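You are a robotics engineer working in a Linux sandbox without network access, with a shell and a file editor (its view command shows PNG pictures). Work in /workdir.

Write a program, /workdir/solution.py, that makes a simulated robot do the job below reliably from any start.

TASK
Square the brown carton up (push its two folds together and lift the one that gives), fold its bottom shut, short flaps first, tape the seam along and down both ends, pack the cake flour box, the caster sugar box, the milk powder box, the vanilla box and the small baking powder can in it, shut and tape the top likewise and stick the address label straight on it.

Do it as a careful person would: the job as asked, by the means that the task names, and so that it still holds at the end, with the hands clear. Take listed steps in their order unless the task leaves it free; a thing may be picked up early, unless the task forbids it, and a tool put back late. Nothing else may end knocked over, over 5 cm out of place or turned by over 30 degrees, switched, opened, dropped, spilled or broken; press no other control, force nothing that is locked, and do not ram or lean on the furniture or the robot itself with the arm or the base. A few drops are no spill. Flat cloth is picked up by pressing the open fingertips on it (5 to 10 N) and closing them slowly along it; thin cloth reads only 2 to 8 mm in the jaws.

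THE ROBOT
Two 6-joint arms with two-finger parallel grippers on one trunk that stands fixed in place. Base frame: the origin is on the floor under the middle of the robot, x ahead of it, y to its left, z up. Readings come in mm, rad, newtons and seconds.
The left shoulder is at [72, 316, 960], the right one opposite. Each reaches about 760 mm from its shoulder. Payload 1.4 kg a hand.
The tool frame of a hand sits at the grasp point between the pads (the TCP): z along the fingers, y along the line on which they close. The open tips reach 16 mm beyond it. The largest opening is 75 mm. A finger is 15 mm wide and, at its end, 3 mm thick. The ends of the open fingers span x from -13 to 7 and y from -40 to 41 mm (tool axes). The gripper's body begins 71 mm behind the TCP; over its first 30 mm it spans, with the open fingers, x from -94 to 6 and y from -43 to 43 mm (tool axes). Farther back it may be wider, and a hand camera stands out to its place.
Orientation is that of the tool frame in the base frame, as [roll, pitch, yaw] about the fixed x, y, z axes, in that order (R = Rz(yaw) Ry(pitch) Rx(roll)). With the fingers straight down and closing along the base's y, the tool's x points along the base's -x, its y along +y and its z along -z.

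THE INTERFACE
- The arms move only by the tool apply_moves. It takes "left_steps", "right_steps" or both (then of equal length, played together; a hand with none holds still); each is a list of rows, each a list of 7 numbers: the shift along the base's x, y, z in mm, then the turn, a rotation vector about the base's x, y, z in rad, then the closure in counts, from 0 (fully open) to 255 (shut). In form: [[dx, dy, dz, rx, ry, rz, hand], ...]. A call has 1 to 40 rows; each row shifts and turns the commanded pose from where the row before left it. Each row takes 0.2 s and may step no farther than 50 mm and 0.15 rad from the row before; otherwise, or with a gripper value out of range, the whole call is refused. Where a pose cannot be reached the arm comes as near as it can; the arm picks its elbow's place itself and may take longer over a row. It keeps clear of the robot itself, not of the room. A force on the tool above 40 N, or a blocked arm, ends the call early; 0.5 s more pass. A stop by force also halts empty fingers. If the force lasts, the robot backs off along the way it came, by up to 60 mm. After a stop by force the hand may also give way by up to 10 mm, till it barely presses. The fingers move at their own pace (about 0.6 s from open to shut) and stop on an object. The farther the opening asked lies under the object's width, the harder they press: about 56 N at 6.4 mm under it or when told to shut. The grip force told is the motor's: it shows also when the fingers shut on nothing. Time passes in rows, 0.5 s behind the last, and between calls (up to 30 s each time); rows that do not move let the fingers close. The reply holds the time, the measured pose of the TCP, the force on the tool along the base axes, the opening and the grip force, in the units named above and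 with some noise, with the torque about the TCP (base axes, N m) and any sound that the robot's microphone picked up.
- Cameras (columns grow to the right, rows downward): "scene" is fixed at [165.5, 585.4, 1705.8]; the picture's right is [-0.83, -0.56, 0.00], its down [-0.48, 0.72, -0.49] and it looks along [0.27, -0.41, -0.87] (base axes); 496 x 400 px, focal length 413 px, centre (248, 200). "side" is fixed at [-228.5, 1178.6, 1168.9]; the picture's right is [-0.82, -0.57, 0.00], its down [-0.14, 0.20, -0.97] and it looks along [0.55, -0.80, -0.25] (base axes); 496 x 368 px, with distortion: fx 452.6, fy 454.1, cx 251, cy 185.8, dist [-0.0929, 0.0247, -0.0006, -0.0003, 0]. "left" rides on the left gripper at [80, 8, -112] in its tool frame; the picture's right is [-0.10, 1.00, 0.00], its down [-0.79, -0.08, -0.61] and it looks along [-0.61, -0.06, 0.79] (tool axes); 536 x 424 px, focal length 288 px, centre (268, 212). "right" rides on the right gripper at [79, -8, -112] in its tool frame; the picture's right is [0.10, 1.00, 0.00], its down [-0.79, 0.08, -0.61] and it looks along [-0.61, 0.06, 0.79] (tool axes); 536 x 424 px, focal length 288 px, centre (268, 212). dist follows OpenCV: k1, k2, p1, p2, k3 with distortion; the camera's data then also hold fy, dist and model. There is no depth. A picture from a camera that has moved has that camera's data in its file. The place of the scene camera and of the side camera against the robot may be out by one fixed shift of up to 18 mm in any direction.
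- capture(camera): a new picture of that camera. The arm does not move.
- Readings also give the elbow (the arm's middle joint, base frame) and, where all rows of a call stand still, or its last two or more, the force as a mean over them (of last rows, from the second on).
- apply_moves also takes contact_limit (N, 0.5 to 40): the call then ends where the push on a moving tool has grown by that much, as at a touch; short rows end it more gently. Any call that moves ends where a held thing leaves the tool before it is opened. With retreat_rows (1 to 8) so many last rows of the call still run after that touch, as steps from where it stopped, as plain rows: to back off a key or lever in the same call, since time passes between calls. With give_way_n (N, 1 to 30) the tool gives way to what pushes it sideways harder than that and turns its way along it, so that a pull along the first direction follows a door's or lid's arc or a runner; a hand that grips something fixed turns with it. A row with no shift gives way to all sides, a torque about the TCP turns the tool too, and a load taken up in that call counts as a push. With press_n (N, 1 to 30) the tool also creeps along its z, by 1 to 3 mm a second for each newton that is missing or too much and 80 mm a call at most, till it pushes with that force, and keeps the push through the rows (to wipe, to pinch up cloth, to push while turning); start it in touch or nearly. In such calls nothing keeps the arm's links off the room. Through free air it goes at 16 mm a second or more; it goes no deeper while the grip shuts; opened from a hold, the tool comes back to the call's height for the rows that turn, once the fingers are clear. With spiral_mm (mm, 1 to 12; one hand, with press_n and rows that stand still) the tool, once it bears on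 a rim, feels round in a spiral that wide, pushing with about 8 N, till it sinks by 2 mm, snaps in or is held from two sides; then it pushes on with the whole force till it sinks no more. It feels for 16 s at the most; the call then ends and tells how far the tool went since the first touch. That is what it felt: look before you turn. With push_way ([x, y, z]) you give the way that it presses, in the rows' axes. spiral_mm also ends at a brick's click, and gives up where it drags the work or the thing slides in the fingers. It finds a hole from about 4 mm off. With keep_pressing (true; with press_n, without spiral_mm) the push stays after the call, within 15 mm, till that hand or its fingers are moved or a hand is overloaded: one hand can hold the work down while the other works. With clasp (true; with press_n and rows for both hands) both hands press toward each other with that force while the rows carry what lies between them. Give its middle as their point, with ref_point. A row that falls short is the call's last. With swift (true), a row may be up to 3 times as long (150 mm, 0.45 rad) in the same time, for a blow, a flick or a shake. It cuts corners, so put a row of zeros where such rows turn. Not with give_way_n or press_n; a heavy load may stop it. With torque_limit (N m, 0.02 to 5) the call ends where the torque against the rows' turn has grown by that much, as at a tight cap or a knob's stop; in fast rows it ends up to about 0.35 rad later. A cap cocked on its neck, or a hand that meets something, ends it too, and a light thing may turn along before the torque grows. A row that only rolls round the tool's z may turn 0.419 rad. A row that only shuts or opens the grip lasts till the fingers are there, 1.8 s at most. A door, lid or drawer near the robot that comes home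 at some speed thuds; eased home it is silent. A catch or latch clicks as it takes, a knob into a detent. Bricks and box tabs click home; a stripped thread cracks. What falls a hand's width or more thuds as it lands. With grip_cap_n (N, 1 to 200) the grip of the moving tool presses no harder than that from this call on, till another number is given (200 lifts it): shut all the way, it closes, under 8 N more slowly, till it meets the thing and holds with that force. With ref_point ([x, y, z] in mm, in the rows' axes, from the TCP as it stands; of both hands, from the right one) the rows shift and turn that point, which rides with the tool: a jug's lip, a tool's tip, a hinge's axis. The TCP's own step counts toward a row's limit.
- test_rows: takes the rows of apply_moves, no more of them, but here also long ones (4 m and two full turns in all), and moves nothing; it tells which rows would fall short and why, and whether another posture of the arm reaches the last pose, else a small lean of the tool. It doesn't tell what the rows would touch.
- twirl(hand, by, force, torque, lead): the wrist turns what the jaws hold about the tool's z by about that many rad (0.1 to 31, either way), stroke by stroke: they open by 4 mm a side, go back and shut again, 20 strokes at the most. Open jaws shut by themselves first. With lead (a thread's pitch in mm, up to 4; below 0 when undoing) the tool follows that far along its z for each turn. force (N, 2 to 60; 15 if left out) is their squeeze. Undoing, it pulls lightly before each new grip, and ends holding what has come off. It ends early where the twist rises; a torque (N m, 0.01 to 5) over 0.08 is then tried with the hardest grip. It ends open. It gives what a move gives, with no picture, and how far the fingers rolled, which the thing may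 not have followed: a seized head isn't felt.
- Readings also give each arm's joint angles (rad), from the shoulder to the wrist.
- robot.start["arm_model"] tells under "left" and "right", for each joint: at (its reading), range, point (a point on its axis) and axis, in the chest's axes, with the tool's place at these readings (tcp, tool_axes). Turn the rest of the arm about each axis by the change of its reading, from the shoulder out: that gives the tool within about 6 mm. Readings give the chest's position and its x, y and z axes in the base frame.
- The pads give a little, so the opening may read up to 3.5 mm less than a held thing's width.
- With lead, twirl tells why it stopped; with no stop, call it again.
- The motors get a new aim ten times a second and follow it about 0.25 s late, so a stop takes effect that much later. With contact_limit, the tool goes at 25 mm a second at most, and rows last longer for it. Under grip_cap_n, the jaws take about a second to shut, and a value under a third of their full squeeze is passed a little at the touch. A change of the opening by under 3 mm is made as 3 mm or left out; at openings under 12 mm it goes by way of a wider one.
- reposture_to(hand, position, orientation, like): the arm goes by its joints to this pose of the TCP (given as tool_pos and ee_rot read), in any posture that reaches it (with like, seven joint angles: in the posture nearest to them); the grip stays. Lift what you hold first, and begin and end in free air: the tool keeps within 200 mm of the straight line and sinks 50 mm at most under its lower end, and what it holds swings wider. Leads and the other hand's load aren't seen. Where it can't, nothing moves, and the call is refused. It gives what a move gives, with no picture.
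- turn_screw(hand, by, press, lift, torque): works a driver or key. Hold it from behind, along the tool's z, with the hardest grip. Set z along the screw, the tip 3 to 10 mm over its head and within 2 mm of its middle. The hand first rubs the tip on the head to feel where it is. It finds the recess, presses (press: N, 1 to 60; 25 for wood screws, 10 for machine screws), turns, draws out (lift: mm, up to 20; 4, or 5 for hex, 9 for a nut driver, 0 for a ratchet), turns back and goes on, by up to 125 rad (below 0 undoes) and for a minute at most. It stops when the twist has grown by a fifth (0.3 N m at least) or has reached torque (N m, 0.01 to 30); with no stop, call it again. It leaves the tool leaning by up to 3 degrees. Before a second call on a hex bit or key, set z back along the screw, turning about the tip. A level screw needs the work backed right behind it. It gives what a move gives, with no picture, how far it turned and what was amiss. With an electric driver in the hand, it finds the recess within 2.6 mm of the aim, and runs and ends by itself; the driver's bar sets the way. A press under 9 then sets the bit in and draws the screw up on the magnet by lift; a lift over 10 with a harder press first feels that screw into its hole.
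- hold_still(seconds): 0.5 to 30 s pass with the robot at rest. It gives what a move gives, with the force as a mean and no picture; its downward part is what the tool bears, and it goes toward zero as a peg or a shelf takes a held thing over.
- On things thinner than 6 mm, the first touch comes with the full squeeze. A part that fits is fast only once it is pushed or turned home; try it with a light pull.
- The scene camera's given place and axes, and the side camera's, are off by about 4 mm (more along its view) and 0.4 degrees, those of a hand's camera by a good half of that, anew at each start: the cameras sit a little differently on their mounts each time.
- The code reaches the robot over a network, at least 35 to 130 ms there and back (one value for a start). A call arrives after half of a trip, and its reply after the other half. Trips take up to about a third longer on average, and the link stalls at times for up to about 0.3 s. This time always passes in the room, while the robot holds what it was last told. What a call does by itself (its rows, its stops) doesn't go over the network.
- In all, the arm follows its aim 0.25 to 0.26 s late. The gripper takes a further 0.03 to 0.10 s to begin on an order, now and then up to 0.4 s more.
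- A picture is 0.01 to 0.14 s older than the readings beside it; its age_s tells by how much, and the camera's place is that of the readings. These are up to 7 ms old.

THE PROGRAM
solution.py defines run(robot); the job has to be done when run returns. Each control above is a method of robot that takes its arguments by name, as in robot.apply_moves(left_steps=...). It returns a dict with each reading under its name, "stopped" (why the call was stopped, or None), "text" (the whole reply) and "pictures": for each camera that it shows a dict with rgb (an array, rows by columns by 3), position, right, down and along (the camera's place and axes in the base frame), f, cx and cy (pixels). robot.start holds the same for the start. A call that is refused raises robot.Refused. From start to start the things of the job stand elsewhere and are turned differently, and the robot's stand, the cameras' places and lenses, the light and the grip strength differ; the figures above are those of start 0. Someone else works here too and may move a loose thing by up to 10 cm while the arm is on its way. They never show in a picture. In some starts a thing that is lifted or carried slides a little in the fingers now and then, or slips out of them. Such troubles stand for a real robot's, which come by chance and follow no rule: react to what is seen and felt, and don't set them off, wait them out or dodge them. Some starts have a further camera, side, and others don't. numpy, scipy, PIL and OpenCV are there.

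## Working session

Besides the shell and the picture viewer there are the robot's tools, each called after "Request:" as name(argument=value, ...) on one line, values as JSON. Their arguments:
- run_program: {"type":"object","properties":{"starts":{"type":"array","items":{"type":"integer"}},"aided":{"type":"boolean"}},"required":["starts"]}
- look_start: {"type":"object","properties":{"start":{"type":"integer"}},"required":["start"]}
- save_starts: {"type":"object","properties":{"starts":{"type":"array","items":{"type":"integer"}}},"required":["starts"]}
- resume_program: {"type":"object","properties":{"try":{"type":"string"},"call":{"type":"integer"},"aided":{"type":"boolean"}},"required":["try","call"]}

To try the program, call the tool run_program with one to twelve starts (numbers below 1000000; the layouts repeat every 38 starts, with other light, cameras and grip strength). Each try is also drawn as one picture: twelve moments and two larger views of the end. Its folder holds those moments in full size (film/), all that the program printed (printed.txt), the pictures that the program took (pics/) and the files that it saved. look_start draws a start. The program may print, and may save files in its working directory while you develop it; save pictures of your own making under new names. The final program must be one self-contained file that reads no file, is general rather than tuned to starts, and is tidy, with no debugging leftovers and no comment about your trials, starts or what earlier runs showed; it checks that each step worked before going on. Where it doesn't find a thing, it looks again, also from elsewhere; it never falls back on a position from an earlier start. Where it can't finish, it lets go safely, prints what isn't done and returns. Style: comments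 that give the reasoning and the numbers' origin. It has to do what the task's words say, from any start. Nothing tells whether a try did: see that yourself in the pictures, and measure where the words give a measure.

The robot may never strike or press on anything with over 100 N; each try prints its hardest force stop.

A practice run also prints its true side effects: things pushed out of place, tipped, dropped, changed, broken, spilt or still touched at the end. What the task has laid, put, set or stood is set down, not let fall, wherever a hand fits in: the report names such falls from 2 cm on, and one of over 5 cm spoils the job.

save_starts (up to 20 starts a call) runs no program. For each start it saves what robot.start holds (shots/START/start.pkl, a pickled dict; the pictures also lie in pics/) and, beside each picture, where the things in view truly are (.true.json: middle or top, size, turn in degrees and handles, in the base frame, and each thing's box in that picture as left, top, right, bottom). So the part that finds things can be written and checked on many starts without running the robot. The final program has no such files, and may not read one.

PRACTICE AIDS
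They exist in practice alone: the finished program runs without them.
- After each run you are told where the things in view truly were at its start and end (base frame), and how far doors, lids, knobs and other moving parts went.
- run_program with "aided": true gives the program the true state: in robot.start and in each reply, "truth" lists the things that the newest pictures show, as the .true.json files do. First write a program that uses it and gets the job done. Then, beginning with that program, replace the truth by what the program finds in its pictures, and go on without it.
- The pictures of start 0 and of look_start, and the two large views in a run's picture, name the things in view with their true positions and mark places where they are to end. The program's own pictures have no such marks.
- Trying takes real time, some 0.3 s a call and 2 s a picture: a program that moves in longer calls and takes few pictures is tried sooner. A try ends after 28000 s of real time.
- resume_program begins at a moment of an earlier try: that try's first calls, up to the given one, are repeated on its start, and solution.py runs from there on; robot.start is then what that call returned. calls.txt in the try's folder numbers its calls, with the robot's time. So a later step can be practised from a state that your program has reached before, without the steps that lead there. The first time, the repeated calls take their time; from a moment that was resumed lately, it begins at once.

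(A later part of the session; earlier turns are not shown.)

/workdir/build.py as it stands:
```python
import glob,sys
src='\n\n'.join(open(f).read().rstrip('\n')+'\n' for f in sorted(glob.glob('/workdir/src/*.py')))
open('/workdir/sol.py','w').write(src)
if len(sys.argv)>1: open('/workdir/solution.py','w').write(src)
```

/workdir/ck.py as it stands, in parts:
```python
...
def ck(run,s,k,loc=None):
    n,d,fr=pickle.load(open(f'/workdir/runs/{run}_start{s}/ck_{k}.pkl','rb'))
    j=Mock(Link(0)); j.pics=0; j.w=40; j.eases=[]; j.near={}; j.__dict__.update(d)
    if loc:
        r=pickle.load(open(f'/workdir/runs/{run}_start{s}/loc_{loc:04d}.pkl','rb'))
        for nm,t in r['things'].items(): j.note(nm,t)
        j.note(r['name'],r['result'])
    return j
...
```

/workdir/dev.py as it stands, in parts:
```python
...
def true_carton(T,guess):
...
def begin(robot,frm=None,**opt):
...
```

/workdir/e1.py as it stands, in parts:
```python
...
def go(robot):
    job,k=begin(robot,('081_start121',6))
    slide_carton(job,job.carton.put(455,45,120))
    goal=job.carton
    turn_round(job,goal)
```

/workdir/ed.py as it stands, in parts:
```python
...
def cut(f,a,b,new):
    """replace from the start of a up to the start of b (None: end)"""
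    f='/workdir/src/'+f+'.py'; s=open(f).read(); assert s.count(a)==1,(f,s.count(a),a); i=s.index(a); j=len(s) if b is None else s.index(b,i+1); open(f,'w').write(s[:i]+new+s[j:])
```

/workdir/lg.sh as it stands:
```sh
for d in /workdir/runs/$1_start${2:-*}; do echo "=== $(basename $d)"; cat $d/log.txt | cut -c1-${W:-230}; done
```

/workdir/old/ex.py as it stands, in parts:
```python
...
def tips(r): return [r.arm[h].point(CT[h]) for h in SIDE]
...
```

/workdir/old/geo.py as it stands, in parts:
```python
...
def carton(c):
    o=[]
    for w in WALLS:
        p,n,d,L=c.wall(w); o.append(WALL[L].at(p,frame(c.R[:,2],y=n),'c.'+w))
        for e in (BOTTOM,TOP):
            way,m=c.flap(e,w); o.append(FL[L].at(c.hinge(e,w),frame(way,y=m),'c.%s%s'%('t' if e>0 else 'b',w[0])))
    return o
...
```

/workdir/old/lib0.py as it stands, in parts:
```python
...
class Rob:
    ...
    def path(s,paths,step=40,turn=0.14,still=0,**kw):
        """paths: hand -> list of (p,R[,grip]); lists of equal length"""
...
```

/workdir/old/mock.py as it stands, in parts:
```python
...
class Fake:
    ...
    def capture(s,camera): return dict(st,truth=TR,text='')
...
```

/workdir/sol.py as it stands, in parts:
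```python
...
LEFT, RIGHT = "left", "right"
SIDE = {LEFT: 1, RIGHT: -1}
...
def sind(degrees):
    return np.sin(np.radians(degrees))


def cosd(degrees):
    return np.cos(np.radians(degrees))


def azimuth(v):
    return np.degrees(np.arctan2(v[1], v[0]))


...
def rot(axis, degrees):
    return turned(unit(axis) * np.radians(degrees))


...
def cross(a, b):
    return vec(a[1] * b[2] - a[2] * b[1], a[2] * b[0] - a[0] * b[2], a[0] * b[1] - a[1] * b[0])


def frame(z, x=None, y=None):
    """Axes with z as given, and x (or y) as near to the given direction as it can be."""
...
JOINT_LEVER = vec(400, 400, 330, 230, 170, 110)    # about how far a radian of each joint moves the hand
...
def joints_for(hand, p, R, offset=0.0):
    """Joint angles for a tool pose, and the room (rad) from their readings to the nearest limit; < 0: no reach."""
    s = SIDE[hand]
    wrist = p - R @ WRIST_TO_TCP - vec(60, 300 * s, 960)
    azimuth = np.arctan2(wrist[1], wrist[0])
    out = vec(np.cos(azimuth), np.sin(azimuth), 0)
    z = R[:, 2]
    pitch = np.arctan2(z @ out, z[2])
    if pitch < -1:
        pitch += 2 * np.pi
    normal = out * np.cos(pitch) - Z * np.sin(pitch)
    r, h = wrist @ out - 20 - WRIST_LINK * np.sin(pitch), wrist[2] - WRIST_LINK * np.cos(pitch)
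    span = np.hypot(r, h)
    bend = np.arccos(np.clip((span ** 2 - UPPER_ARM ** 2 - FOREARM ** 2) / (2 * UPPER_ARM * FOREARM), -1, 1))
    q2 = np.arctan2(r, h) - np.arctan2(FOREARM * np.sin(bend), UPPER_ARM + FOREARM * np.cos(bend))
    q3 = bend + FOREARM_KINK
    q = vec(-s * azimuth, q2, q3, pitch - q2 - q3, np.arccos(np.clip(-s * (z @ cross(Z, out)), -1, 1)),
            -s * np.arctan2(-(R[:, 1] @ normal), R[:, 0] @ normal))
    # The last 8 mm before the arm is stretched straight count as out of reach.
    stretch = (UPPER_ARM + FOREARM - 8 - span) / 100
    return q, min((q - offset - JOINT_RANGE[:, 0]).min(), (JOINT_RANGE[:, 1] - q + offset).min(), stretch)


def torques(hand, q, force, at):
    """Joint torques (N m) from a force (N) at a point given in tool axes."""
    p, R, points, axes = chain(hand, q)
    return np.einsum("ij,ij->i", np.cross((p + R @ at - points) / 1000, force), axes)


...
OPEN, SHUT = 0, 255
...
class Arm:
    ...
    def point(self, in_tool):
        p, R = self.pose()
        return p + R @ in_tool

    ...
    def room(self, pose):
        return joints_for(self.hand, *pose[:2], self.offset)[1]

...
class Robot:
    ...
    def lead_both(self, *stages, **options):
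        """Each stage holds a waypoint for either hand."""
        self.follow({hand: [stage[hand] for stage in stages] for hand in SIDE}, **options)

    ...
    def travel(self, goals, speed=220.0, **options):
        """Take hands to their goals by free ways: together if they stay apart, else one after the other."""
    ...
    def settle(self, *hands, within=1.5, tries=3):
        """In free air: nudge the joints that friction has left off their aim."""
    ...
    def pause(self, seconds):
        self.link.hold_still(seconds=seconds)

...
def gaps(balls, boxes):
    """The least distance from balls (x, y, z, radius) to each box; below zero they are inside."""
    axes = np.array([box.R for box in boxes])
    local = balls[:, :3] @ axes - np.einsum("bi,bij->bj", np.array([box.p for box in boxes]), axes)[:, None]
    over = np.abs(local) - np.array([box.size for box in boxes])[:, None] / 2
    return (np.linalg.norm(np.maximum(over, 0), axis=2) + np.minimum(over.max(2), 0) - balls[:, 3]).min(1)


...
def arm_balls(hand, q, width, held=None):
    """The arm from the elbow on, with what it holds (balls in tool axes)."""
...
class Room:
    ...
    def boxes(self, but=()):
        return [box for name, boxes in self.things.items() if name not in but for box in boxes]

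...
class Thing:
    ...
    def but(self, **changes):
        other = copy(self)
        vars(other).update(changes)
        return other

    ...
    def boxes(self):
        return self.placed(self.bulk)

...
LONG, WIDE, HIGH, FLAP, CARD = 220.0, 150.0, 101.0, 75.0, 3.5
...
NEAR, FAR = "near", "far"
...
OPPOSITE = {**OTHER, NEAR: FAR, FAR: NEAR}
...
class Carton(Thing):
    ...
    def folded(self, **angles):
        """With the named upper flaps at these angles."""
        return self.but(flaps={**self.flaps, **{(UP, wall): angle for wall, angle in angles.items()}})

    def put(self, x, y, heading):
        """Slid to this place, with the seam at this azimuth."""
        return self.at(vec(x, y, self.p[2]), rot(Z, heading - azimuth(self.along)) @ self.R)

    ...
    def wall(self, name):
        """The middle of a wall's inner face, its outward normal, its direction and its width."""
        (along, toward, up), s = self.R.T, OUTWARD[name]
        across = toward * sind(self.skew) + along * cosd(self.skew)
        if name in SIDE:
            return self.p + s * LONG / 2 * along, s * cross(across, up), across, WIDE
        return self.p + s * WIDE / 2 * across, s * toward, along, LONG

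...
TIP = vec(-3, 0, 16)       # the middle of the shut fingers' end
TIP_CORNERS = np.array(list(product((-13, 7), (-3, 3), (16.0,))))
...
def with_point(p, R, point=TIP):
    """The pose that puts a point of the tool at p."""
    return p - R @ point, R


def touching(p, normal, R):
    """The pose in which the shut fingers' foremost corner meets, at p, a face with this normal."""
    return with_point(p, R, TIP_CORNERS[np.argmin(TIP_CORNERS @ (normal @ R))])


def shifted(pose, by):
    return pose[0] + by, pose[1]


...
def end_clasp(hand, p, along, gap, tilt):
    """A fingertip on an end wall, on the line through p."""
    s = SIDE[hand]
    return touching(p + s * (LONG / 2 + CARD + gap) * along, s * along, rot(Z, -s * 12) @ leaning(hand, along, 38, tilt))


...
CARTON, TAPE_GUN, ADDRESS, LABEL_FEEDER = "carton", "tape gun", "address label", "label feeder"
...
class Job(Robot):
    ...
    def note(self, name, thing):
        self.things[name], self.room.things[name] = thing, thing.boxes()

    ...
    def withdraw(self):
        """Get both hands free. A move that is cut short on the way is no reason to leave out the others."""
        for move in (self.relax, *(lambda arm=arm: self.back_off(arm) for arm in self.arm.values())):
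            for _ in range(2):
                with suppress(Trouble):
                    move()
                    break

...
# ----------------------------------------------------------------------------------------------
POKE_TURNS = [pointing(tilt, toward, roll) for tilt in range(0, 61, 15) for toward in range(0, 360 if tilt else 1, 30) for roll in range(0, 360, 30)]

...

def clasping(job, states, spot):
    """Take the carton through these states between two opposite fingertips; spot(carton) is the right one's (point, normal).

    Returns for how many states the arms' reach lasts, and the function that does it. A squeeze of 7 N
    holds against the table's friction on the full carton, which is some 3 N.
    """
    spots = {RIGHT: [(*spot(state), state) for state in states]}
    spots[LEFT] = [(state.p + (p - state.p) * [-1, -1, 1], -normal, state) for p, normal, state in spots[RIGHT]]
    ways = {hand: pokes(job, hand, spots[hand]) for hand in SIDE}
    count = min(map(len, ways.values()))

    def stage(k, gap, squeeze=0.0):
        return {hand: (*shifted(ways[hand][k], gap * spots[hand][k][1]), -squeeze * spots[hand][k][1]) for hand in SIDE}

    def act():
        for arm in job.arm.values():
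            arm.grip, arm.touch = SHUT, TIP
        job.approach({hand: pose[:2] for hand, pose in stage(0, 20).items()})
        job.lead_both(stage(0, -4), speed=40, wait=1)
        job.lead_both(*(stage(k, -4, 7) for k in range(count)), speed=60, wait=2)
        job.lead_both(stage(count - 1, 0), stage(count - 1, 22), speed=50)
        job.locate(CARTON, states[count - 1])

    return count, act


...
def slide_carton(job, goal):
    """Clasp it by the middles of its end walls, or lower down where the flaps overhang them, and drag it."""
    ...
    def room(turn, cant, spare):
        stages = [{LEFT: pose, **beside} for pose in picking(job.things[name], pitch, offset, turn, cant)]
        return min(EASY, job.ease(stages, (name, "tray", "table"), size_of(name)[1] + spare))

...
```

```bash
cd /workdir && cat > e2.py <<'E'
from dev import *
import dev,sol
def tr(job,guess):
    job.link.capture(camera='scene'); return true_carton(job.link.last,guess)
def trial(job,tag,Rs,off=0,sq=7,h=0):
    c=tr(job,job.carton); c=job.carton.put(*c.p[:2],azimuth(c.along)).but(skew=c.skew); job.note(CARTON,c)
    def st(gap,f=0,d=0):
        o={}
        for hd in SIDE:
            m,n,_,_=c.wall(hd); o[hd]=(*touching(m+(CARD+gap)*n+off*cross(Z,n)+h*Z+d*c.away,n,Rs[hd]),-f*n)
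        return o
    if min(job.arm[hd].room(st(g)[hd][:2]) for hd in SIDE for g in (20,-4))<0.03: print(tag,'no reach'); return
    def show(w):
        t=tr(job,c); print('   %s(%+.0f %+.0f a%+.1f)'%(w,(t.p-c.p)@c.away,(t.p-c.p)@c.along,azimuth(c.R.T@t.R[:,0])),end='')
    for a in job.arm.values(): a.grip,a.touch=SHUT,TIP
    job.travel({hd:p[:2] for hd,p in st(20).items()}); job.settle(*SIDE,tries=2)
    print(tag,end='')
    job.lead_both(st(-4),speed=40,wait=1); job.lead_both(st(-4,sq),wait=2); show('sq')
    job.pause(4); show('4s')
    job.lead_both(st(-4,sq,-25),speed=60,wait=2); show('-25')
    job.lead_both(st(-4,sq,0),speed=60,wait=2); show('0'); print()
    job.lead_both(st(0),st(22),speed=50)
def go(robot):
    job,k=begin(robot,('081_start121',6))
    slide_carton(job,job.carton.put(445,45,112)); slide_carton(job,job.carton.put(445,45,112))
    def mk(down,side,roll):
        c=job.carton; o={}
        for hd,s in SIDE.items():
            z=(-s*c.along*cosd(side)+c.away*sind(side))*cosd(down)-Z*sind(down)
            o[hd]=frame(z,x=Z)@rot(Z,s*roll+1e-9)
        return o
    ec=lambda:{hd:end_clasp(hd,job.carton.p,job.carton.along,0,t)[1] for hd,t in zip(SIDE,(20,34))}
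    trial(job,'endclasp',ec()); trial(job,'endclasp off10',ec(),10);trial(job,'endclasp off-10',ec(),-10)
    for down,side,roll in ((30,20,0),(30,50,0),(30,50,-90),(30,50,90),(30,20,-90),(30,20,90),(55,50,0),(55,50,-45),(55,50,45),(55,50,-90),(55,50,90)):
        trial(job,'d%d s%d r%d'%(down,side,roll),mk(down,side,roll))
E
cat > solution.py <<E
import sys; sys.path.insert(0,'/workdir')
from e2 import *
def run(robot): go(robot)
E
python3 -c "import solution" && echo ok; grep -n "def pointing" -A8 src/*.py; grep -n "def arm_balls" -B22 -A22 src/b_room.py
```

```text
ok
src/c_calib.py:161:def pointing(tilt, toward=0.0, roll=0.0):
src/c_calib.py-162-    """Tool axes with the fingers raised by tilt degrees from straight down, toward that azimuth."""
src/c_calib.py-163-    return rot(Z, toward) @ rot(Y, -tilt) @ frame(-Z, x=-X) @ rot(Z, roll)
src/c_calib.py-164-
src/c_calib.py-165-
src/c_calib.py-166-# Postures of the left arm for the survey (the right one mirrors them): place, tilt, azimuth, roll.
src/c_calib.py-167-# They keep 200 mm over the table, short of the leaflet, and turn every wrist joint both ways.
src/c_calib.py-168-SURVEY = [((235, 420, 1070), 17, 5, 0), ((350, 400, 1000), 8, 0, -40), ((340, 400, 1020), 45, -55, -25),
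src/c_calib.py-169-          ((330, 230, 1000), 55, -20, 45), ((290, 150, 1080), 20, -20, 0), ((370, 190, 1000), 22, -10, 65),
22-
23-def apartness(a, b):
24-    return (cdist(a[:, :3], b[:, :3]) - a[:, 3:] - b[:, 3]).min()
25-
26-
27-def carried(balls, p, R):
28-    return np.column_stack([p + balls[:, :3] @ R.T, balls[:, 3]])
29-
30-
31-def rod(a, b, radius, count):
32-    return np.column_stack([np.linspace(a, b, count), np.full(count, radius)])
33-
34-
35-# The gripper in tool axes, as stated and as measured in the scene camera's pictures: a finger is a
36-# wedge from its 20 x 3 mm end to its 110 x 25 mm root; behind come rail, motor and camera.
37-FINGER = np.vstack([rod((x0, y0, 16), (x1, y1, -58), 0, 8) for y0, y1 in ((0, 0), (3, 25))
38-                    for x0, x1 in zip(np.linspace(-13, 7, 5), np.linspace(-107, 7, 5))])
39-HAND_BODY = np.vstack([rod((x, -33, -75), (x, 33, -75), 12, 5) for x in np.linspace(-88, -6, 5)]
40-                      + [rod((-44, 0, -110), (-44, 0, -170), 30, 3), rod((-83, 0, -98), (-83, 0, -98), 18, 1),
41-                         rod((0, 0, -122), (55, 0, -122), 8, 4), rod((82, -8, -123), (82, 8, -123), 21, 2)])
42-
43-
44:def arm_balls(hand, q, width, held=None):
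45-    """The arm from the elbow on, with what it holds (balls in tool axes)."""
46-    p, R, points, axes = chain(hand, q)
47-    finger, normal = FINGER + [0, width / 2, 0, 0], -SIDE[hand] * axes[4]
48-    on_tool = [finger, finger * [1, -1, 1, 1], HAND_BODY] + ([] if held is None else [held])
49-    knuckle = points[3] - 40 * normal
50-    return np.vstack([carried(np.vstack(on_tool), p, R), rod(points[4] - 70 * normal, points[4] - 40 * normal, 32, 2),
51-                      rod(knuckle - 14 * axes[3], knuckle + 14 * axes[3], 35, 2), rod(points[2], points[3], 30, 8)])
52-
53-
54-class Room:
55-    """The things round the arms, each a list of boxes under its name."""
56-
57-    def __init__(self):
58-        # The robot's beam is taken 8 mm larger all round, as the robot keeps its arms that far from it.
59-        square = np.eye(3)
60-        self.things = {"table": [Box((700, 0, TABLE - 50), square, (1060, 1800, 100))],
61-                       "robot": [Box((34, 0, 830), square, (284, 856, 82)), Box((0, 0, 1300), square, (70, 70, 900))]}
62-
63-    def boxes(self, but=()):
64-        return [box for name, boxes in self.things.items() if name not in but for box in boxes]
65-
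66-    def clearance(self, balls, others=None, but=()):
```

Request:
resume_program(try="081_start121", call=326, aided=true)

```text
start 121: the program ran to its end; ended at 849 s after 115 calls; force stops 0; side effects: none; picture: runs/083_start121/film.png
truly, at the start (base frame, mm): brown carton middle [445.0, 136.0, 742.0], turned -93.0 degrees; cake flour box middle [555.0, 425.0, 764.0], turned -90.0 degrees; brown carton inside top [401.0, 139.0, 818.0], turned -93.0 degrees; caster sugar box middle [470.0, 425.0, 761.0], turned -90.0 degrees; milk powder box middle [393.0, 470.0, 759.0], turned -90.0 degrees; vanilla box middle [325.0, 465.0, 758.0], turned -90.0 degrees; small baking powder can middle [360.0, 367.0, 764.0], turned -90.0 degrees; address label middle [344.0, -357.0, 823.0], turned -91.0 degrees; brown carton back bottom flap middle [349.0, -9.0, 751.0], turned to 0.0 degrees (shut 90.0, open 0.0); brown carton right bottom flap middle [351.0, -44.0, 744.0], turned to -0.0 degrees (shut 90.0, open 0.0); brown carton front bottom flap middle [357.0, 141.0, 742.0], turned to 0.0 degrees (shut 90.0, open 0.0); white goods tray middle [445.0, 425.0, 746.0], turned -90.0 degrees; brown carton back wall middle [437.0, -13.0, 751.0], turned to 178.0 degrees (shut 90.0, open 0.0); brown carton left bottom flap middle [362.0, 176.0, 748.0], turned to 0.0 degrees (shut 90.0, open 0.0); brown carton left wall middle [447.0, 171.0, 748.0], turned to 2.0 degrees (shut 90.0, open 0.0); brown carton back top flap middle [526.0, -18.0, 751.0], turned to 0.0 degrees (shut 90.0, open 0.0)
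truly, at the end (base frame, mm): brown carton middle [506.0, 71.0, 866.0], turned 118.0 degrees; cake flour box middle [555.0, 425.0, 764.0], turned -90.0 degrees; brown carton inside top [438.0, 35.0, 911.0], turned 118.0 degrees; caster sugar box middle [470.0, 425.0, 761.0], turned -90.0 degrees; milk powder box middle [393.0, 470.0, 759.0], turned -90.0 degrees; vanilla box middle [325.0, 465.0, 758.0], turned -90.0 degrees; small baking powder can middle [360.0, 367.0, 764.0], turned -90.0 degrees; address label middle [344.0, -357.0, 823.0], turned -91.0 degrees; brown carton left wall middle [489.0, -61.0, 866.0], turned to 87.5 degrees (shut 90.0, open 0.0); brown carton right wall middle [384.0, 137.0, 866.0], turned to 87.5 degrees (shut 90.0, open 0.0); brown carton left bottom flap middle [473.0, -26.0, 913.0], turned to 89.8 degrees (shut 90.0, open 0.0); brown carton right bottom flap middle [401.0, 102.0, 913.0], turned to 89.9 degrees (shut 90.0, open 0.0); brown carton right top flap middle [384.0, 137.0, 782.0], turned to 0.0 degrees (shut 90.0, open 0.0); brown carton left top flap middle [489.0, -61.0, 782.0], turned to 0.0 degrees (shut 90.0, open 0.0); brown carton front bottom flap middle [472.0, 53.0, 917.0], turned to 90.1 degrees (shut 90.0, open 0.0); brown carton back bottom flap middle [401.0, 23.0, 917.0], turned to 90.2 degrees (shut 90.0, open 0.0)
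truly, parts that move: brown carton back bottom flap turns from 90 (shut) to 0 (open) degrees: 0 at the start, 0 to 90.3 on the way, 90.2 at the end; brown carton right bottom flap turns from 90 (shut) to 0 (open) degrees: -0 at the start, -0 to 90 on the way, 89.9 at the end; brown carton front bottom flap turns from 90 (shut) to 0 (open) degrees: 0 at the start, 0 to 90.3 on the way, 90.1 at the end; brown carton back wall turns from 90 (shut) to 0 (open) degrees: 178 at the start, 92.4 to 178 on the way, 92.5 at the end; brown carton left bottom flap turns from 90 (shut) to 0 (open) degrees: 0 at the start, 0 to 90.1 on the way, 89.8 at the end; brown carton left wall turns from 90 (shut) to 0 (open) degrees: 2 at the start, 2 to 87.6 on the way, 87.5 at the end; brown carton back top flap turns from 90 (shut) to 0 (open) degrees: 0 at the start, -0.2 to 0.1 on the way, 0.1 at the end; brown carton right wall turns from 90 (shut) to 0 (open) degrees: 87.6 at the start, 87.5 to 87.6 on the way, 87.5 at the end
```

```bash
cd /workdir; W=200 bash lg.sh 083
```

```text
=== 083_start121
#338 act:7 carton (496,64,863) az115 sk87 90,90,90,90 m0.53/2v 1s d(3,1,-4) r(1,1,-0.4) sk-1 0,0,-0,-0
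#350 act:7 carton (450,46,865) az114 sk87 90,90,90,90 m0.53/2v 1s d(4,2,-2) r(0,1,0.1) sk-0 0,0,-0,-0
endclasp   sq(+1 -2 a-0.2)   4s(+1 -2 a-0.3)   -25(-26 -3 a+0.6)   0(-2 -3 a+0.1)
endclasp off10   sq(+0 -2 a+0.6)   4s(+0 -3 a+0.6)   -25(-27 -2 a+2.8)   0(-3 -3 a+3.8)
endclasp off-10   sq(+0 -1 a-0.6)   4s(-0 -1 a-1.2)   -25(-25 -1 a-1.4)   0(-1 -1 a-1.9)
d30 s20 r0 no reach
d30 s50 r0 no reach
d30 s50 r-90 no reach
d30 s50 r90   sq(+0 -2 a+0.0)   4s(+0 -2 a+0.0)   -25(-6 -3 a+0.1)   0(-6 -2 a+0.3)
d30 s20 r-90 no reach
d30 s20 r90   sq(+0 -0 a-0.2)   4s(-0 -1 a-0.0)   -25(-4 -1 a+0.6)   0(-4 -1 a+1.2)
d55 s50 r0 no reach
d55 s50 r-45 no reach
d55 s50 r45 no reach
d55 s50 r-90 no reach
d55 s50 r90   sq(-0 -0 a-0.1)   4s(+0 -1 a-0.1)   -25(-25 +0 a+0.6)   0(-0 -1 a+1.8)
```

```bash
cd /workdir && cat > e2.py <<'E'
from dev import *
import dev,sol
def tr(job,guess):
    job.link.capture(camera='scene'); return true_carton(job.link.last,guess)
M=np.diag([1,-1,1.])
def poses(c,R,off,gap,f=0,h=15):
    o={}
    for hd in SIDE:
        m,n,_,_=c.wall(hd); Q=rot(Z,azimuth(c.along)-90+1e-9)@(R if hd==LEFT else M@R@M)
        dep=((TIP_CORNERS-TIP)@Q.T@n).min()
        o[hd]=(*with_point(m+(CARD+gap-dep)*n+off*cross(Z,n)+h*Z,Q),-f*n)
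    return o
def ok(job,c,R,off):
    for g in (20,0):
        for hd,p in poses(c,R,off,g).items():
            q,room=joints_for(hd,*p[:2])
            if room<0.08: return False
            b=arm_balls(hd,q,0); far=np.linalg.norm(b[:,:3]-p[0]-p[1]@TIP,axis=1)
            if gaps(b[far>26],c.boxes()+job.room.boxes((CARTON,))).min()<2: return False
    return True
def go(robot):
    job,k=begin(robot,('081_start121',6))
    for _ in range(2): slide_carton(job,job.carton.put(420,20,95))
    done=[]
    for it in range(26):
        c=tr(job,job.carton); c=job.carton.put(*c.p[:2],azimuth(c.along)).but(skew=c.skew); job.note(CARTON,c)
        off=35*(1 if azimuth(c.along)<92 else -1)
        key=lambda R:(R[1]*[1,1,1])*[1,np.sign(R[1,1]+1e-9),1]
        cand=sorted((R for R in POKE_TURNS if R[1,2]<-0.1),key=lambda R:-min([np.linalg.norm(key(R)-d) for d in done]+[9]))
        R=next(R for R in cand if ok(job,c,R,off)); done.append(key(R))
        for a in job.arm.values(): a.grip,a.touch=SHUT,TIP
        try:
            job.travel({hd:p[:2] for hd,p in poses(c,R,off,20).items()}); job.settle(*SIDE,tries=1)
            job.lead_both(poses(c,R,off,-4),speed=40,wait=1); job.lead_both(poses(c,R,off,-4,7),wait=8)
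            t=tr(job,c); B=np.column_stack([t.along,cross(Z,t.along),Z]); tips=[(job.arm[h].point(TIP)-t.p)@B for h in SIDE]
            print('n in tool',np.int32(np.round(100*R[1])),'turn %+.1f'%(np.sign(off)*azimuth(c.R.T@t.R[:,0])),'left off %.0f'%(np.sign(off)*(tips[0][1]-tips[1][1])/2),'span %.0f'%(tips[0][0]-tips[1][0]+2*((TIP_CORNERS-TIP)@R[1]).min()),'shift %.0f'%((t.p-c.p)@c.away))
            job.lead_both(poses(c,R,off,0),poses(c,R,off,30),speed=50)
        except Trouble as e: print('trouble',e); job.withdraw()
        if abs(t.p[0]-420)>30 or abs(t.p[1]-20)>40: job.note(CARTON,c.put(*t.p[:2],azimuth(t.along))); slide_carton(job,job.carton.put(420,20,92))
E
python3 -c "import solution" && echo ok
```

```text
ok
```

Request:
resume_program(try="081_start121", call=326, aided=true)

```text
start 121: the program ran to its end; ended at 1122 s after 254 calls; force stops 0; side effects: none; picture: runs/084_start121/film.png
truly, at the start (base frame, mm): brown carton middle [445.0, 136.0, 742.0], turned -93.0 degrees; cake flour box middle [555.0, 425.0, 764.0], turned -90.0 degrees; brown carton inside top [401.0, 139.0, 818.0], turned -93.0 degrees; caster sugar box middle [470.0, 425.0, 761.0], turned -90.0 degrees; milk powder box middle [393.0, 470.0, 759.0], turned -90.0 degrees; vanilla box middle [325.0, 465.0, 758.0], turned -90.0 degrees; small baking powder can middle [360.0, 367.0, 764.0], turned -90.0 degrees; address label middle [344.0, -357.0, 823.0], turned -91.0 degrees; brown carton back bottom flap middle [349.0, -9.0, 751.0], turned to 0.0 degrees (shut 90.0, open 0.0); brown carton right bottom flap middle [351.0, -44.0, 744.0], turned to -0.0 degrees (shut 90.0, open 0.0); brown carton front bottom flap middle [357.0, 141.0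, 742.0], turned to 0.0 degrees (shut 90.0, open 0.0); white goods tray middle [445.0, 425.0, 746.0], turned -90.0 degrees; brown carton back wall middle [437.0, -13.0, 751.0], turned to 178.0 degrees (shut 90.0, open 0.0); brown carton left bottom flap middle [362.0, 176.0, 748.0], turned to 0.0 degrees (shut 90.0, open 0.0); brown carton left wall middle [447.0, 171.0, 748.0], turned to 2.0 degrees (shut 90.0, open 0.0); brown carton back top flap middle [526.0, -18.0, 751.0], turned to 0.0 degrees (shut 90.0, open 0.0)
truly, at the end (base frame, mm): brown carton middle [508.0, 36.0, 866.0], turned 107.0 degrees; cake flour box middle [555.0, 425.0, 764.0], turned -90.0 degrees; brown carton inside top [434.0, 14.0, 911.0], turned 107.0 degrees; caster sugar box middle [470.0, 425.0, 761.0], turned -90.0 degrees; milk powder box middle [393.0, 470.0, 759.0], turned -90.0 degrees; vanilla box middle [325.0, 465.0, 758.0], turned -90.0 degrees; small baking powder can middle [360.0, 367.0, 764.0], turned -90.0 degrees; address label middle [344.0, -357.0, 823.0], turned -91.0 degrees; brown carton right wall middle [401.0, 124.0, 866.0], turned to 87.4 degrees (shut 90.0, open 0.0); brown carton left wall middle [465.0, -90.0, 866.0], turned to 87.4 degrees (shut 90.0, open 0.0); brown carton right bottom flap middle [411.0, 87.0, 913.0], turned to 89.7 degrees (shut 90.0, open 0.0); brown carton left bottom flap middle [456.0, -53.0, 913.0], turned to 89.7 degrees (shut 90.0, open 0.0); brown carton right top flap middle [401.0, 124.0, 782.0], turned to -0.0 degrees (shut 90.0, open 0.0); brown carton left top flap middle [465.0, -90.0, 782.0], turned to 0.0 degrees (shut 90.0, open 0.0); brown carton back bottom flap middle [395.0, 9.0, 917.0], turned to 90.0 degrees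 (shut 90.0, open 0.0); brown carton back wall middle [359.0, -2.0, 866.0], turned to 92.6 degrees (shut 90.0, open 0.0)
truly, parts that move: brown carton back bottom flap turns from 90 (shut) to 0 (open) degrees: 0 at the start, 0 to 90.3 on the way, 90 at the end; brown carton right bottom flap turns from 90 (shut) to 0 (open) degrees: -0 at the start, -0 to 90 on the way, 89.7 at the end; brown carton front bottom flap turns from 90 (shut) to 0 (open) degrees: 0 at the start, 0 to 90.3 on the way, 90 at the end; brown carton back wall turns from 90 (shut) to 0 (open) degrees: 178 at the start, 92.4 to 178 on the way, 92.6 at the end; brown carton left bottom flap turns from 90 (shut) to 0 (open) degrees: 0 at the start, 0 to 90.1 on the way, 89.7 at the end; brown carton left wall turns from 90 (shut) to 0 (open) degrees: 2 at the start, 2 to 87.6 on the way, 87.4 at the end; brown carton back top flap turns from 90 (shut) to 0 (open) degrees: 0 at the start, 0 to 0.4 on the way, 0.4 at the end; brown carton right wall turns from 90 (shut) to 0 (open) degrees: 87.6 at the start, 87.4 to 87.6 on the way, 87.4 at the end
```

```bash
cd /workdir; W=200 bash lg.sh 084
```

```text
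=== 084_start121
#338 act:7 carton (450,23,865) az100 sk87 90,90,90,90 m0.53/2v 1s d(4,1,-2) r(0,1,-0.0) sk-1 0,0,-0,-0
#350 act:7 carton (430,20,864) az96 sk87 90,90,90,90 m0.54/2v 2s d(4,1,-2) r(0,1,-0.1) sk-0 0,0,-0,-0
n in tool [-99   1 -13] turn +12.0 left off 22 span 219 shift 8
n in tool [ 50   0 -87] turn +19.9 left off 1 span 217 shift -1
n in tool [-22  87 -43] turn +1.1 left off 34 span 216 shift 1
n in tool [-50   0 -87] turn +17.2 left off 2 span 219 shift 2
n in tool [-75  50 -43] turn +25.8 left off -5 span 220 shift 33
#397 act:7 carton (457,19,865) az96 sk87 90,90,90,90 m0.53/2v 2s d(4,1,-1) r(0,1,0.1) sk-0 0,0,-0,-0
n in tool [  0  50 -87] turn +14.7 left off 11 span 221 shift 10
#416 act:7 carton (467,17,865) az92 sk87 90,90,90,90 m0.52/2v 2s d(4,2,-2) r(0,1,-0.2) sk-0 0,0,-0,-0
n in tool [-50  43 -75] turn +18.7 left off 4 span 216 shift 6
#435 act:7 carton (421,19,866) az93 sk87 90,90,90,90 m0.54/2v 2s d(3,2,-0) r(0,1,-0.2) sk-0 0,0,-0,-0
n in tool [-78 -13 -61] turn +17.5 left off 3 span 217 shift 5
n in tool [-50  75 -43] turn +10.0 left off 36 span 221 shift 2
n in tool [-22  63 -75] turn +20.7 left off 2 span 221 shift -18
n in tool [ 43  25 -87] turn +18.6 left off 4 span 215 shift 12
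n in tool [ 25  43 -87] turn +19.1 left off 4 span 219 shift -8
n in tool [  0  71 -71] turn +14.6 left off 19 span 221 shift 16
n in tool [-93 -13 -35] turn +22.6 left off -3 span 220 shift -10
n in tool [-85  47 -22] turn +8.2 left off 34 span 216 shift -3
n in tool [-25  43 -87] turn +13.8 left off 8 span 218 shift 2
n in tool [-43  25 -87] turn +22.9 left off -6 span 221 shift -3
n in tool [-50  61 -61] turn +14.3 left off 16 span 217 shift 12
n in tool [-65  12 -75] turn +17.0 left off 3 span 218 shift 7
n in tool [-87   0 -50] turn +28.1 left off -7 span 221 shift -0
#538 act:7 carton (423,19,866) az92 sk88 90,90,90,90 m0.53/2v 1s d(3,1,-0) r(0,1,-0.0) sk0 0,0,-0,-0
n in tool [-87  35 -35] turn +19.6 left off 1 span 219 shift -5
n in tool [-13  78 -61] turn +6.3 left off 32 span 216 shift -2
n in tool [ -6  90 -43] turn +2.1 left off 32 span 216 shift 1
n in tool [-62  65 -43] turn +2.3 left off 35 span 215 shift 1
n in tool [-74  28 -61] turn +18.9 left off 3 span 218 shift 0
n in tool [-35  61 -71] turn +23.4 left off -3 span 220 shift 12
```

```bash
cd /workdir && cat mock.py ck.py mall.sh ed.py
```

```text
# dry run on a layout: the arms go exactly where they are aimed and things are where they are expected
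import sys,time,traceback,pickle
from lay import *
import sol
class Link:
    def __init__(s,n): s.start=pickle.load(open(f'/workdir/shots/{n}/start.pkl','rb')); s.t=0; s.n=0
    def hold_still(s,seconds): s.t+=seconds
VERB=len(sys.argv)>2 and sys.argv[2]=='v'
class Mock(Job):
    def send(s,rows,**k):
        for h in rows:
            a=s.arm[h]; a.grip=rows[h][-1][2]; a.command=rows[h][-1][:2]; a.q=a.reading_for(a.aim); a.read_pose=pose_at(h,a.q); a.width=75*(1-a.grip/255)
            if a.held is not None and h==LEFT: a.width=s.w
        s.heard='rip'
        s.link.t+=.2*len(rows[h])+.6; s.link.n+=1
    def settle(s,*a,**k): pass
    def look(s,h): s.pics+=1; return Link.__new__(Link)
    def confirm(s,n,*h): s.pics+=len(h)
    def locate(s,name,*g,hands=SIDE):
        g=g[0] if g else s.things[name]; s.note(name,g); s.pictures(g.p+20*Z,[h for h in hands if s.arm[h].held is None]); return g
    def best_place(s,*a):
        s.np=getattr(s,'np',0)+1; return Job.best_place(s,*a)
    def choose(s,work,thing=None):
        e,c=s.best_choice(work,thing or s.carton); s.eases.append((round(e),sys._getframe(1).f_code.co_name.replace('<dictcomp>',sys._getframe(2).f_code.co_name),c)); return c
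    def follow(s,paths,*a,**k):
        for i in range(len(next(iter(paths.values())))):
            B={h:(arm.balls(joints_for(h,*paths[h][i][:2])[0]) if h in paths else arm.balls()) for h,arm in s.arm.items()}
            f=sys._getframe(1)
            while f.f_code.co_name in('lead','lead_both','shift','travel','approach','pictures','locate'): f=f.f_back
            w={'l|r':apartness(B[LEFT],B[RIGHT])-20}
            for h in paths:
                for n,b in s.room.things.items():
                    if n not in(CARTON,'table') and n not in GOODS and not(n in(TAPE_GUN,'board') and 'gun' in f.f_code.co_name) and not(n in(ADDRESS,LABEL_FEEDER) and 'label' in f.f_code.co_name) and not(n=='tray' and f.f_code.co_name=='pack'): w[h[0]+'|'+n]=gaps(B[h],b).min()
            for n,v in w.items():
                if v<2: key=f.f_code.co_name+':'+n; s.near[key]=min(s.near.get(key,9),round(v))
        return Job.follow(s,paths,*a,**k)
    def attempt(s,what,step,*a,**k): return step()
sol.require=lambda g,t:None if g or not any(w in str(t) for w in('cannot get','no place','no room')) else (_ for _ in ()).throw(Trouble(t))
sol.measure_hold=lambda job:None
sol.measure_label=lambda job,hold:(job.pictures(job.arm[RIGHT].point(hold[0]),[LEFT],0,330),hold)[1]
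sol.found=lambda t,*a:(t,1.)
sol.fitted=lambda t,s,v,*a:(t,v)
sol.tape_on=lambda v,p,*a:np.full(len(p),sys._getframe(1).f_code.co_name!='find_rolled')
way0=sol.way_in
def _way(job,name):
    r=way0(job,name); lean,pitch,offset=r[:3]; panels=job.carton.boxes()
    boxes=[Box(p.p+38*p.R[:,1],p.R,p.size+76*Y) for p in panels[:4]+panels[8:]]+[b for k in job.packed for b in slot(job.carton,k).boxes()]
    poses=lowering(job.carton,name,lean,(pitch,offset),(0,25,50,80,110,185))
    gap=min(gaps(arm_balls(LEFT,joints_for(LEFT,*p)[0],size_of(name)[1]+6),boxes).min() for p in poses[:-1]); reach=min(job.arm[LEFT].room(p) for p in poses)
    pick=best_picking(job,name,pitch,offset,{CARTON:job.carton})[0]
    if VERB or gap<0 or reach<.04 or pick<3: job.near['%s%s g%.0f r%.0f p'%(name.split()[-2],tuple(int(x) for x in r),gap,100*reach)]=pick
    return r
sol.way_in=_way
slide0=sol.slide_carton
def _slide(job,goal): job.near['SLIDE@%s'%sys._getframe(2).f_code.co_name]=np.linalg.norm(goal.p-job.carton.p); slide0(job,goal)
sol.slide_carton=_slide
def dry(n,upto=99):
    j=Mock(Link(n)); j.pics=0; j.w=40; j.eases=[]; j.near={}; th=layout(n); j.table_edge=th.pop('edge').p[0]; t0=time.time()
    for k,t in th.items(): j.note({'gun':TAPE_GUN,'label':ADDRESS,'feeder':LABEL_FEEDER}.get(k,k),t)
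    j.gun_home=j.things[TAPE_GUN]
    for h in SIDE: j.arm[h].aim=survey_pose(h,*SURVEY[-1])
    out=['from %.0f,%.0f,%.0f'%(*j.carton.p[:2],azimuth(j.carton.along))]
    for name,step in STEPS[1:upto]:
        t=time.time()
        try: step(j)
        except Trouble as e: out.append('FAIL %s: %s @%s'%(step.__name__,e,[f.name for f in traceback.extract_tb(sys.exc_info()[2]) if f.name not in('<lambda>','attempt','dry')][1:])); break
        c=j.carton; s='%.0f,%.0f,%.0f'%(*c.p[:2],azimuth(c.along))
        if VERB: print(step.__name__,s,'%.0fs'%(time.time()-t),j.link.n,j.link.t)
        if step.__name__ in('erect_carton','stand_carton','set_upright','shut_top','stick_label'): out.append(s)
    print(n,'e%.0f'%j.table_edge,*out,'| low',*['%s%s=%d'%(f,'' if not VERB else c,e) for e,f,c in j.eases if e<6 or VERB],'| near',*['%s=%d'%k for k in j.near.items()],'| %.0fs'%(time.time()-t0),*([j.link.n,j.link.t,j.pics] if VERB else []),flush=True)
    return j
if __name__=='__main__':
    for n in eval(sys.argv[1]): dry(n,int(os.environ.get('UPTO',99)))
# load a run's checkpoint (or a locate record) into the offline mock
import sys; sys.argv=sys.argv[:1]
from mock import *
import glob
def ck(run,s,k,loc=None):
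    n,d,fr=pickle.load(open(f'/workdir/runs/{run}_start{s}/ck_{k}.pkl','rb'))
    j=Mock(Link(0)); j.pics=0; j.w=40; j.eases=[]; j.near={}; j.__dict__.update(d)
    if loc:
        r=pickle.load(open(f'/workdir/runs/{run}_start{s}/loc_{loc:04d}.pkl','rb'))
        for nm,t in r['things'].items(): j.note(nm,t)
        j.note(r['name'],r['result'])
    return j
def why(j,stages,touches=(),width=8.):
    for k,st in enumerate(stages):
        o={}; B={}
        for h in SIDE:
            if h in st:
                q,room=joints_for(h,*st[h][:2],j.arm[h].offset); o[h[0]+' room']=100*room; B[h]=arm_balls(h,q,width)
                if room<.1: o[h[0]+' q'+str(np.round(q,2))]=-99
                for n,b in j.room.things.items():
                    if n not in (CARTON,*touches): o[h[0]+'|'+n]=gaps(B[h],b).min()
                if CARTON in st: o[h[0]+'|c']=gaps(B[h][B[h][:,3]>0],st[CARTON].boxes()).min()+8
        if len(B)==2: o['l|r']=apartness(B[LEFT],B[RIGHT])-20
        print(' ',k,*['%s=%.0f'%x for x in o.items() if x[1]<14])
def whyw(j,w,c):
    e,ch=j.best_choice(w,c); print(round(e),ch); why(j,w.stages(c,*ch),w.touches,w.width)
def mk(n):
    j=Mock(Link(n)); j.pics=0; j.w=40; j.eases=[]; j.near={}; th=layout(n); j.table_edge=th.pop('edge').p[0]
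    for k,t in th.items(): j.note({'gun':TAPE_GUN,'label':ADDRESS,'feeder':LABEL_FEEDER}.get(k,k),t)
    j.gun_home=j.things[TAPE_GUN]
    for h in SIDE: j.arm[h].aim=survey_pose(h,*SURVEY[-1])
    return j
cd /workdir; export OPENBLAS_NUM_THREADS=1; python3 build.py; rm -f v/m0.txt v/m1.txt
python3 mock.py "list(${1:-range(38)})[::2]" > v/m0.txt 2>&1 &
python3 mock.py "list(${1:-range(38)})[1::2]" > v/m1.txt 2>&1; wait; cat v/m0.txt v/m1.txt | sort -n
def sub(f,a,b):
    f='/workdir/src/'+f+'.py'; s=open(f).read(); assert s.count(a)==1,(f,s.count(a),a); open(f,'w').write(s.replace(a,b))
def cut(f,a,b,new):
    """replace from the start of a up to the start of b (None: end)"""
    f='/workdir/src/'+f+'.py'; s=open(f).read(); assert s.count(a)==1,(f,s.count(a),a); i=s.index(a); j=len(s) if b is None else s.index(b,i+1); open(f,'w').write(s[:i]+new+s[j:])
```

```bash
cd /workdir && export OPENBLAS_NUM_THREADS=1 && python3 - <<'E'
from ed import *
cut('k_move','POKE_TURNS =','def clasping','''# The very end of a finger slides on card with next to no friction. Its outer side holds, as long as the wall's
# normal is 1.3 times nearer to the closing direction than to the fingers'. These turns do, for a normal along x.
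POKE_TURNS = [rot(X, swing) @ rot(Y, lean) @ frame(-Z, y=X) @ rot(Z, roll + half)
              for lean, rolls in ((33, (-22, 0, 22)), (24, (-50, -25, 0, 25, 50)), (15, (-66, -45, 45, 66)))
              for roll, half, swing in product(rolls, (0, 180), range(-75, 76, 15))]


def poke(p, normal, R):
    """The fingers' end is centred on p, so that it rolls from corner to corner and does not drag the wall along."""
    return with_point(p - ((TIP_CORNERS - TIP) @ (normal @ R)).min() * normal, R)


def pokes(job, hand, spots):
    """The smoothest run of poses that keeps a fingertip on the spots (point, normal, carton), for as many as can be reached."""
    fixed, layers, total, last = job.room.boxes(but=(CARTON,)), [], None, None
    for p, normal, carton in spots:
        options, boxes, to_wall = [], fixed + carton.boxes(), rot(Z, azimuth(normal))
        for pose in (poke(p, normal, to_wall @ R) for R in POKE_TURNS):
            q, room = joints_for(hand, *pose, job.arm[hand].offset)
            if room > 0.1 and (last is None or np.linalg.norm(last - q * JOINT_LEVER, axis=1).min() < 260):
                # The farther from the touch, the more room is asked for.
                balls = arm_balls(hand, q, 0)
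                far = np.linalg.norm(balls[:, :3] - p, axis=1)
                gap = gaps((balls + np.outer(np.clip(0.12 * far - 3, 0, 14), (0, 0, 0, 1)))[far > 26], boxes).min()
                if gap > 0 and job.arm[hand].room(shifted(pose, 22 * normal)) > 0.02:
                    options.append((pose, q * JOINT_LEVER, 60 * max(0, 0.4 - room) + 6 * max(0, 4 - gap)))
        if not options:
            break
        poses, postures, costs = zip(*options)
        sums = np.zeros((len(poses), 1)) if last is None else total + (cdist(postures, last) / 20) ** 2
        total, last = sums.min(1) + costs, np.array(postures)
        layers.append((poses, sums.argmin(1)))
    way, k = [], layers and total.argmin()
    for poses, before in reversed(layers):
        way.insert(0, poses[k])
        k = before[k]
    return way


''')
E
python3 build.py; cat > t2.py <<'E'
from ck import *
np.set_printoptions(precision=2,suppress=True,linewidth=170)
print(np.array([R[0] for R in POKE_TURNS[::22]]))
j=ck('081',121,8); c0=j.carton
kinds={'splayed':c0,'open':c0.folded(left=0,right=0,near=0,far=0),'half':c0.folded(left=75,right=75),'shut':c0.folded(left=90,right=90,near=90,far=90),'up':ck('081',121,6).carton}
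for kn,c in kinds.items():
    print(kn)
    for hd in (100,120):
        for y in (-40,40,120):
            o=''
            for x in (380,420,460,500,530):
                s=c.put(x,y,hd); o+=' | '
                for wall,hs in ((RIGHT,(20,5,-15,-30)),(NEAR,(20,-15))):
                    for h in hs:
                        r=0
                        for hand,w in ((RIGHT,wall),(LEFT,OPPOSITE[wall])):
                            m,n,_,_=s.wall(w); r+=(1 if hand==LEFT else 2)*len(pokes(j,hand,[(m+CARD*n+h*Z,n,s)]))
                        o+='.lr#'[r]
                    o+=' '
            print('  h%d y%4d'%(hd,y),o)
E
python3 - < t2.py
```

```text
[[-0.31  0.78 -0.54]
 [ 0.    0.84 -0.54]
 [ 0.31  0.78 -0.54]
 [-0.7   0.59 -0.41]
 [-0.39  0.83 -0.41]
 [ 0.    0.91 -0.41]
 [ 0.39  0.83 -0.41]
 [ 0.7   0.59 -0.41]
 [-0.88  0.39 -0.26]
 [-0.68  0.68 -0.26]
 [ 0.68  0.68 -0.26]
 [ 0.88  0.39 -0.26]]
splayed
  h100 y -40  | ...r #l  | .... r#  | ...l rr  | ...l rr  | ...l rr 
  h100 y  40  | ...r rl  | .... r#  | ...l rr  | ...# rr  | .r.# rr 
  h100 y 120  | ...r r.  | ...r rr  | .r.# rr  | .rr# rr  | .rr# rr 
  h120 y -40  | .... ##  | .... ##  | ...l ##  | ..ll ##  | ..ll rr 
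  h120 y  40  | .... ##  | ...r ##  | ...l ##  | ...# ##  | ...l rr 
  h120 y 120  | .r.r ##  | .rrr ##  | rr.r ##  | rrr# r#  | rrr# rr 
open
  h100 y -40  | #### ##  | ##ll ##  | #### rr  | ###l rr  | ###l rr 
  h100 y  40  | #### ##  | #### ##  | #### rr  | #### rr  | #### rr 
  h100 y 120  | #### ##  | #### rr  | #### rr  | #### rr  | #### rr 
  h120 y -40  | ##ll ##  | #### ##  | ###l ##  | ###l ##  | ##ll #r 
  h120 y  40  | #### ##  | #### ##  | #### ##  | #### ##  | #### #r 
  h120 y 120  | #### ##  | #### ##  | #### ##  | #### ##  | #### #r 
half
  h100 y -40  | #### #l  | ###l ##  | #### rr  | #### rr  | #### rr 
  h100 y  40  | #### #l  | #### ##  | #### rr  | #### rr  | #### rr 
  h100 y 120  | #### #l  | #### rr  | #### rr  | #### rr  | #### rr 
  h120 y -40  | ##ll ##  | #### ##  | #### ##  | ###l ##  | ##ll rr 
  h120 y  40  | #### ##  | #### ##  | #### ##  | #### ##  | #### #r 
  h120 y 120  | #### ##  | #### ##  | #### ##  | #### ##  | #### #r 
shut
  h100 y -40  | #### ##  | ###l ##  | #### rr  | #### rr  | #### rr 
  h100 y  40  | #### ##  | #### ##  | #### rr  | #### rr  | #### rr 
  h100 y 120  | #### ##  | #### rr  | #### rr  | #### rr  | #### rr 
  h120 y -40  | ##ll ##  | #### ##  | #### ##  | ###l ##  | ###l #r 
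  h120 y  40  | #### ##  | #### ##  | #### ##  | #### ##  | #### #r 
  h120 y 120  | #### ##  | #### ##  | #### ##  | #### ##  | #### #r 
up
  h100 y -40  | #### ##  | #### ##  | #### rr  | #### rr  | #### rr 
  h100 y  40  | #### ##  | #### ##  | #### rr  | #### rr  | #### rr 
  h100 y 120  | #### ##  | #### rr  | #### rr  | #### rr  | #### rr 
  h120 y -40  | #### ##  | #### ##  | #### ##  | #### ##  | #### ## 
  h120 y  40  | #### ##  | #### ##  | #### ##  | #### ##  | #### ## 
  h120 y 120  | #### ##  | #### ##  | #### ##  | #### ##  | #### ## 
```

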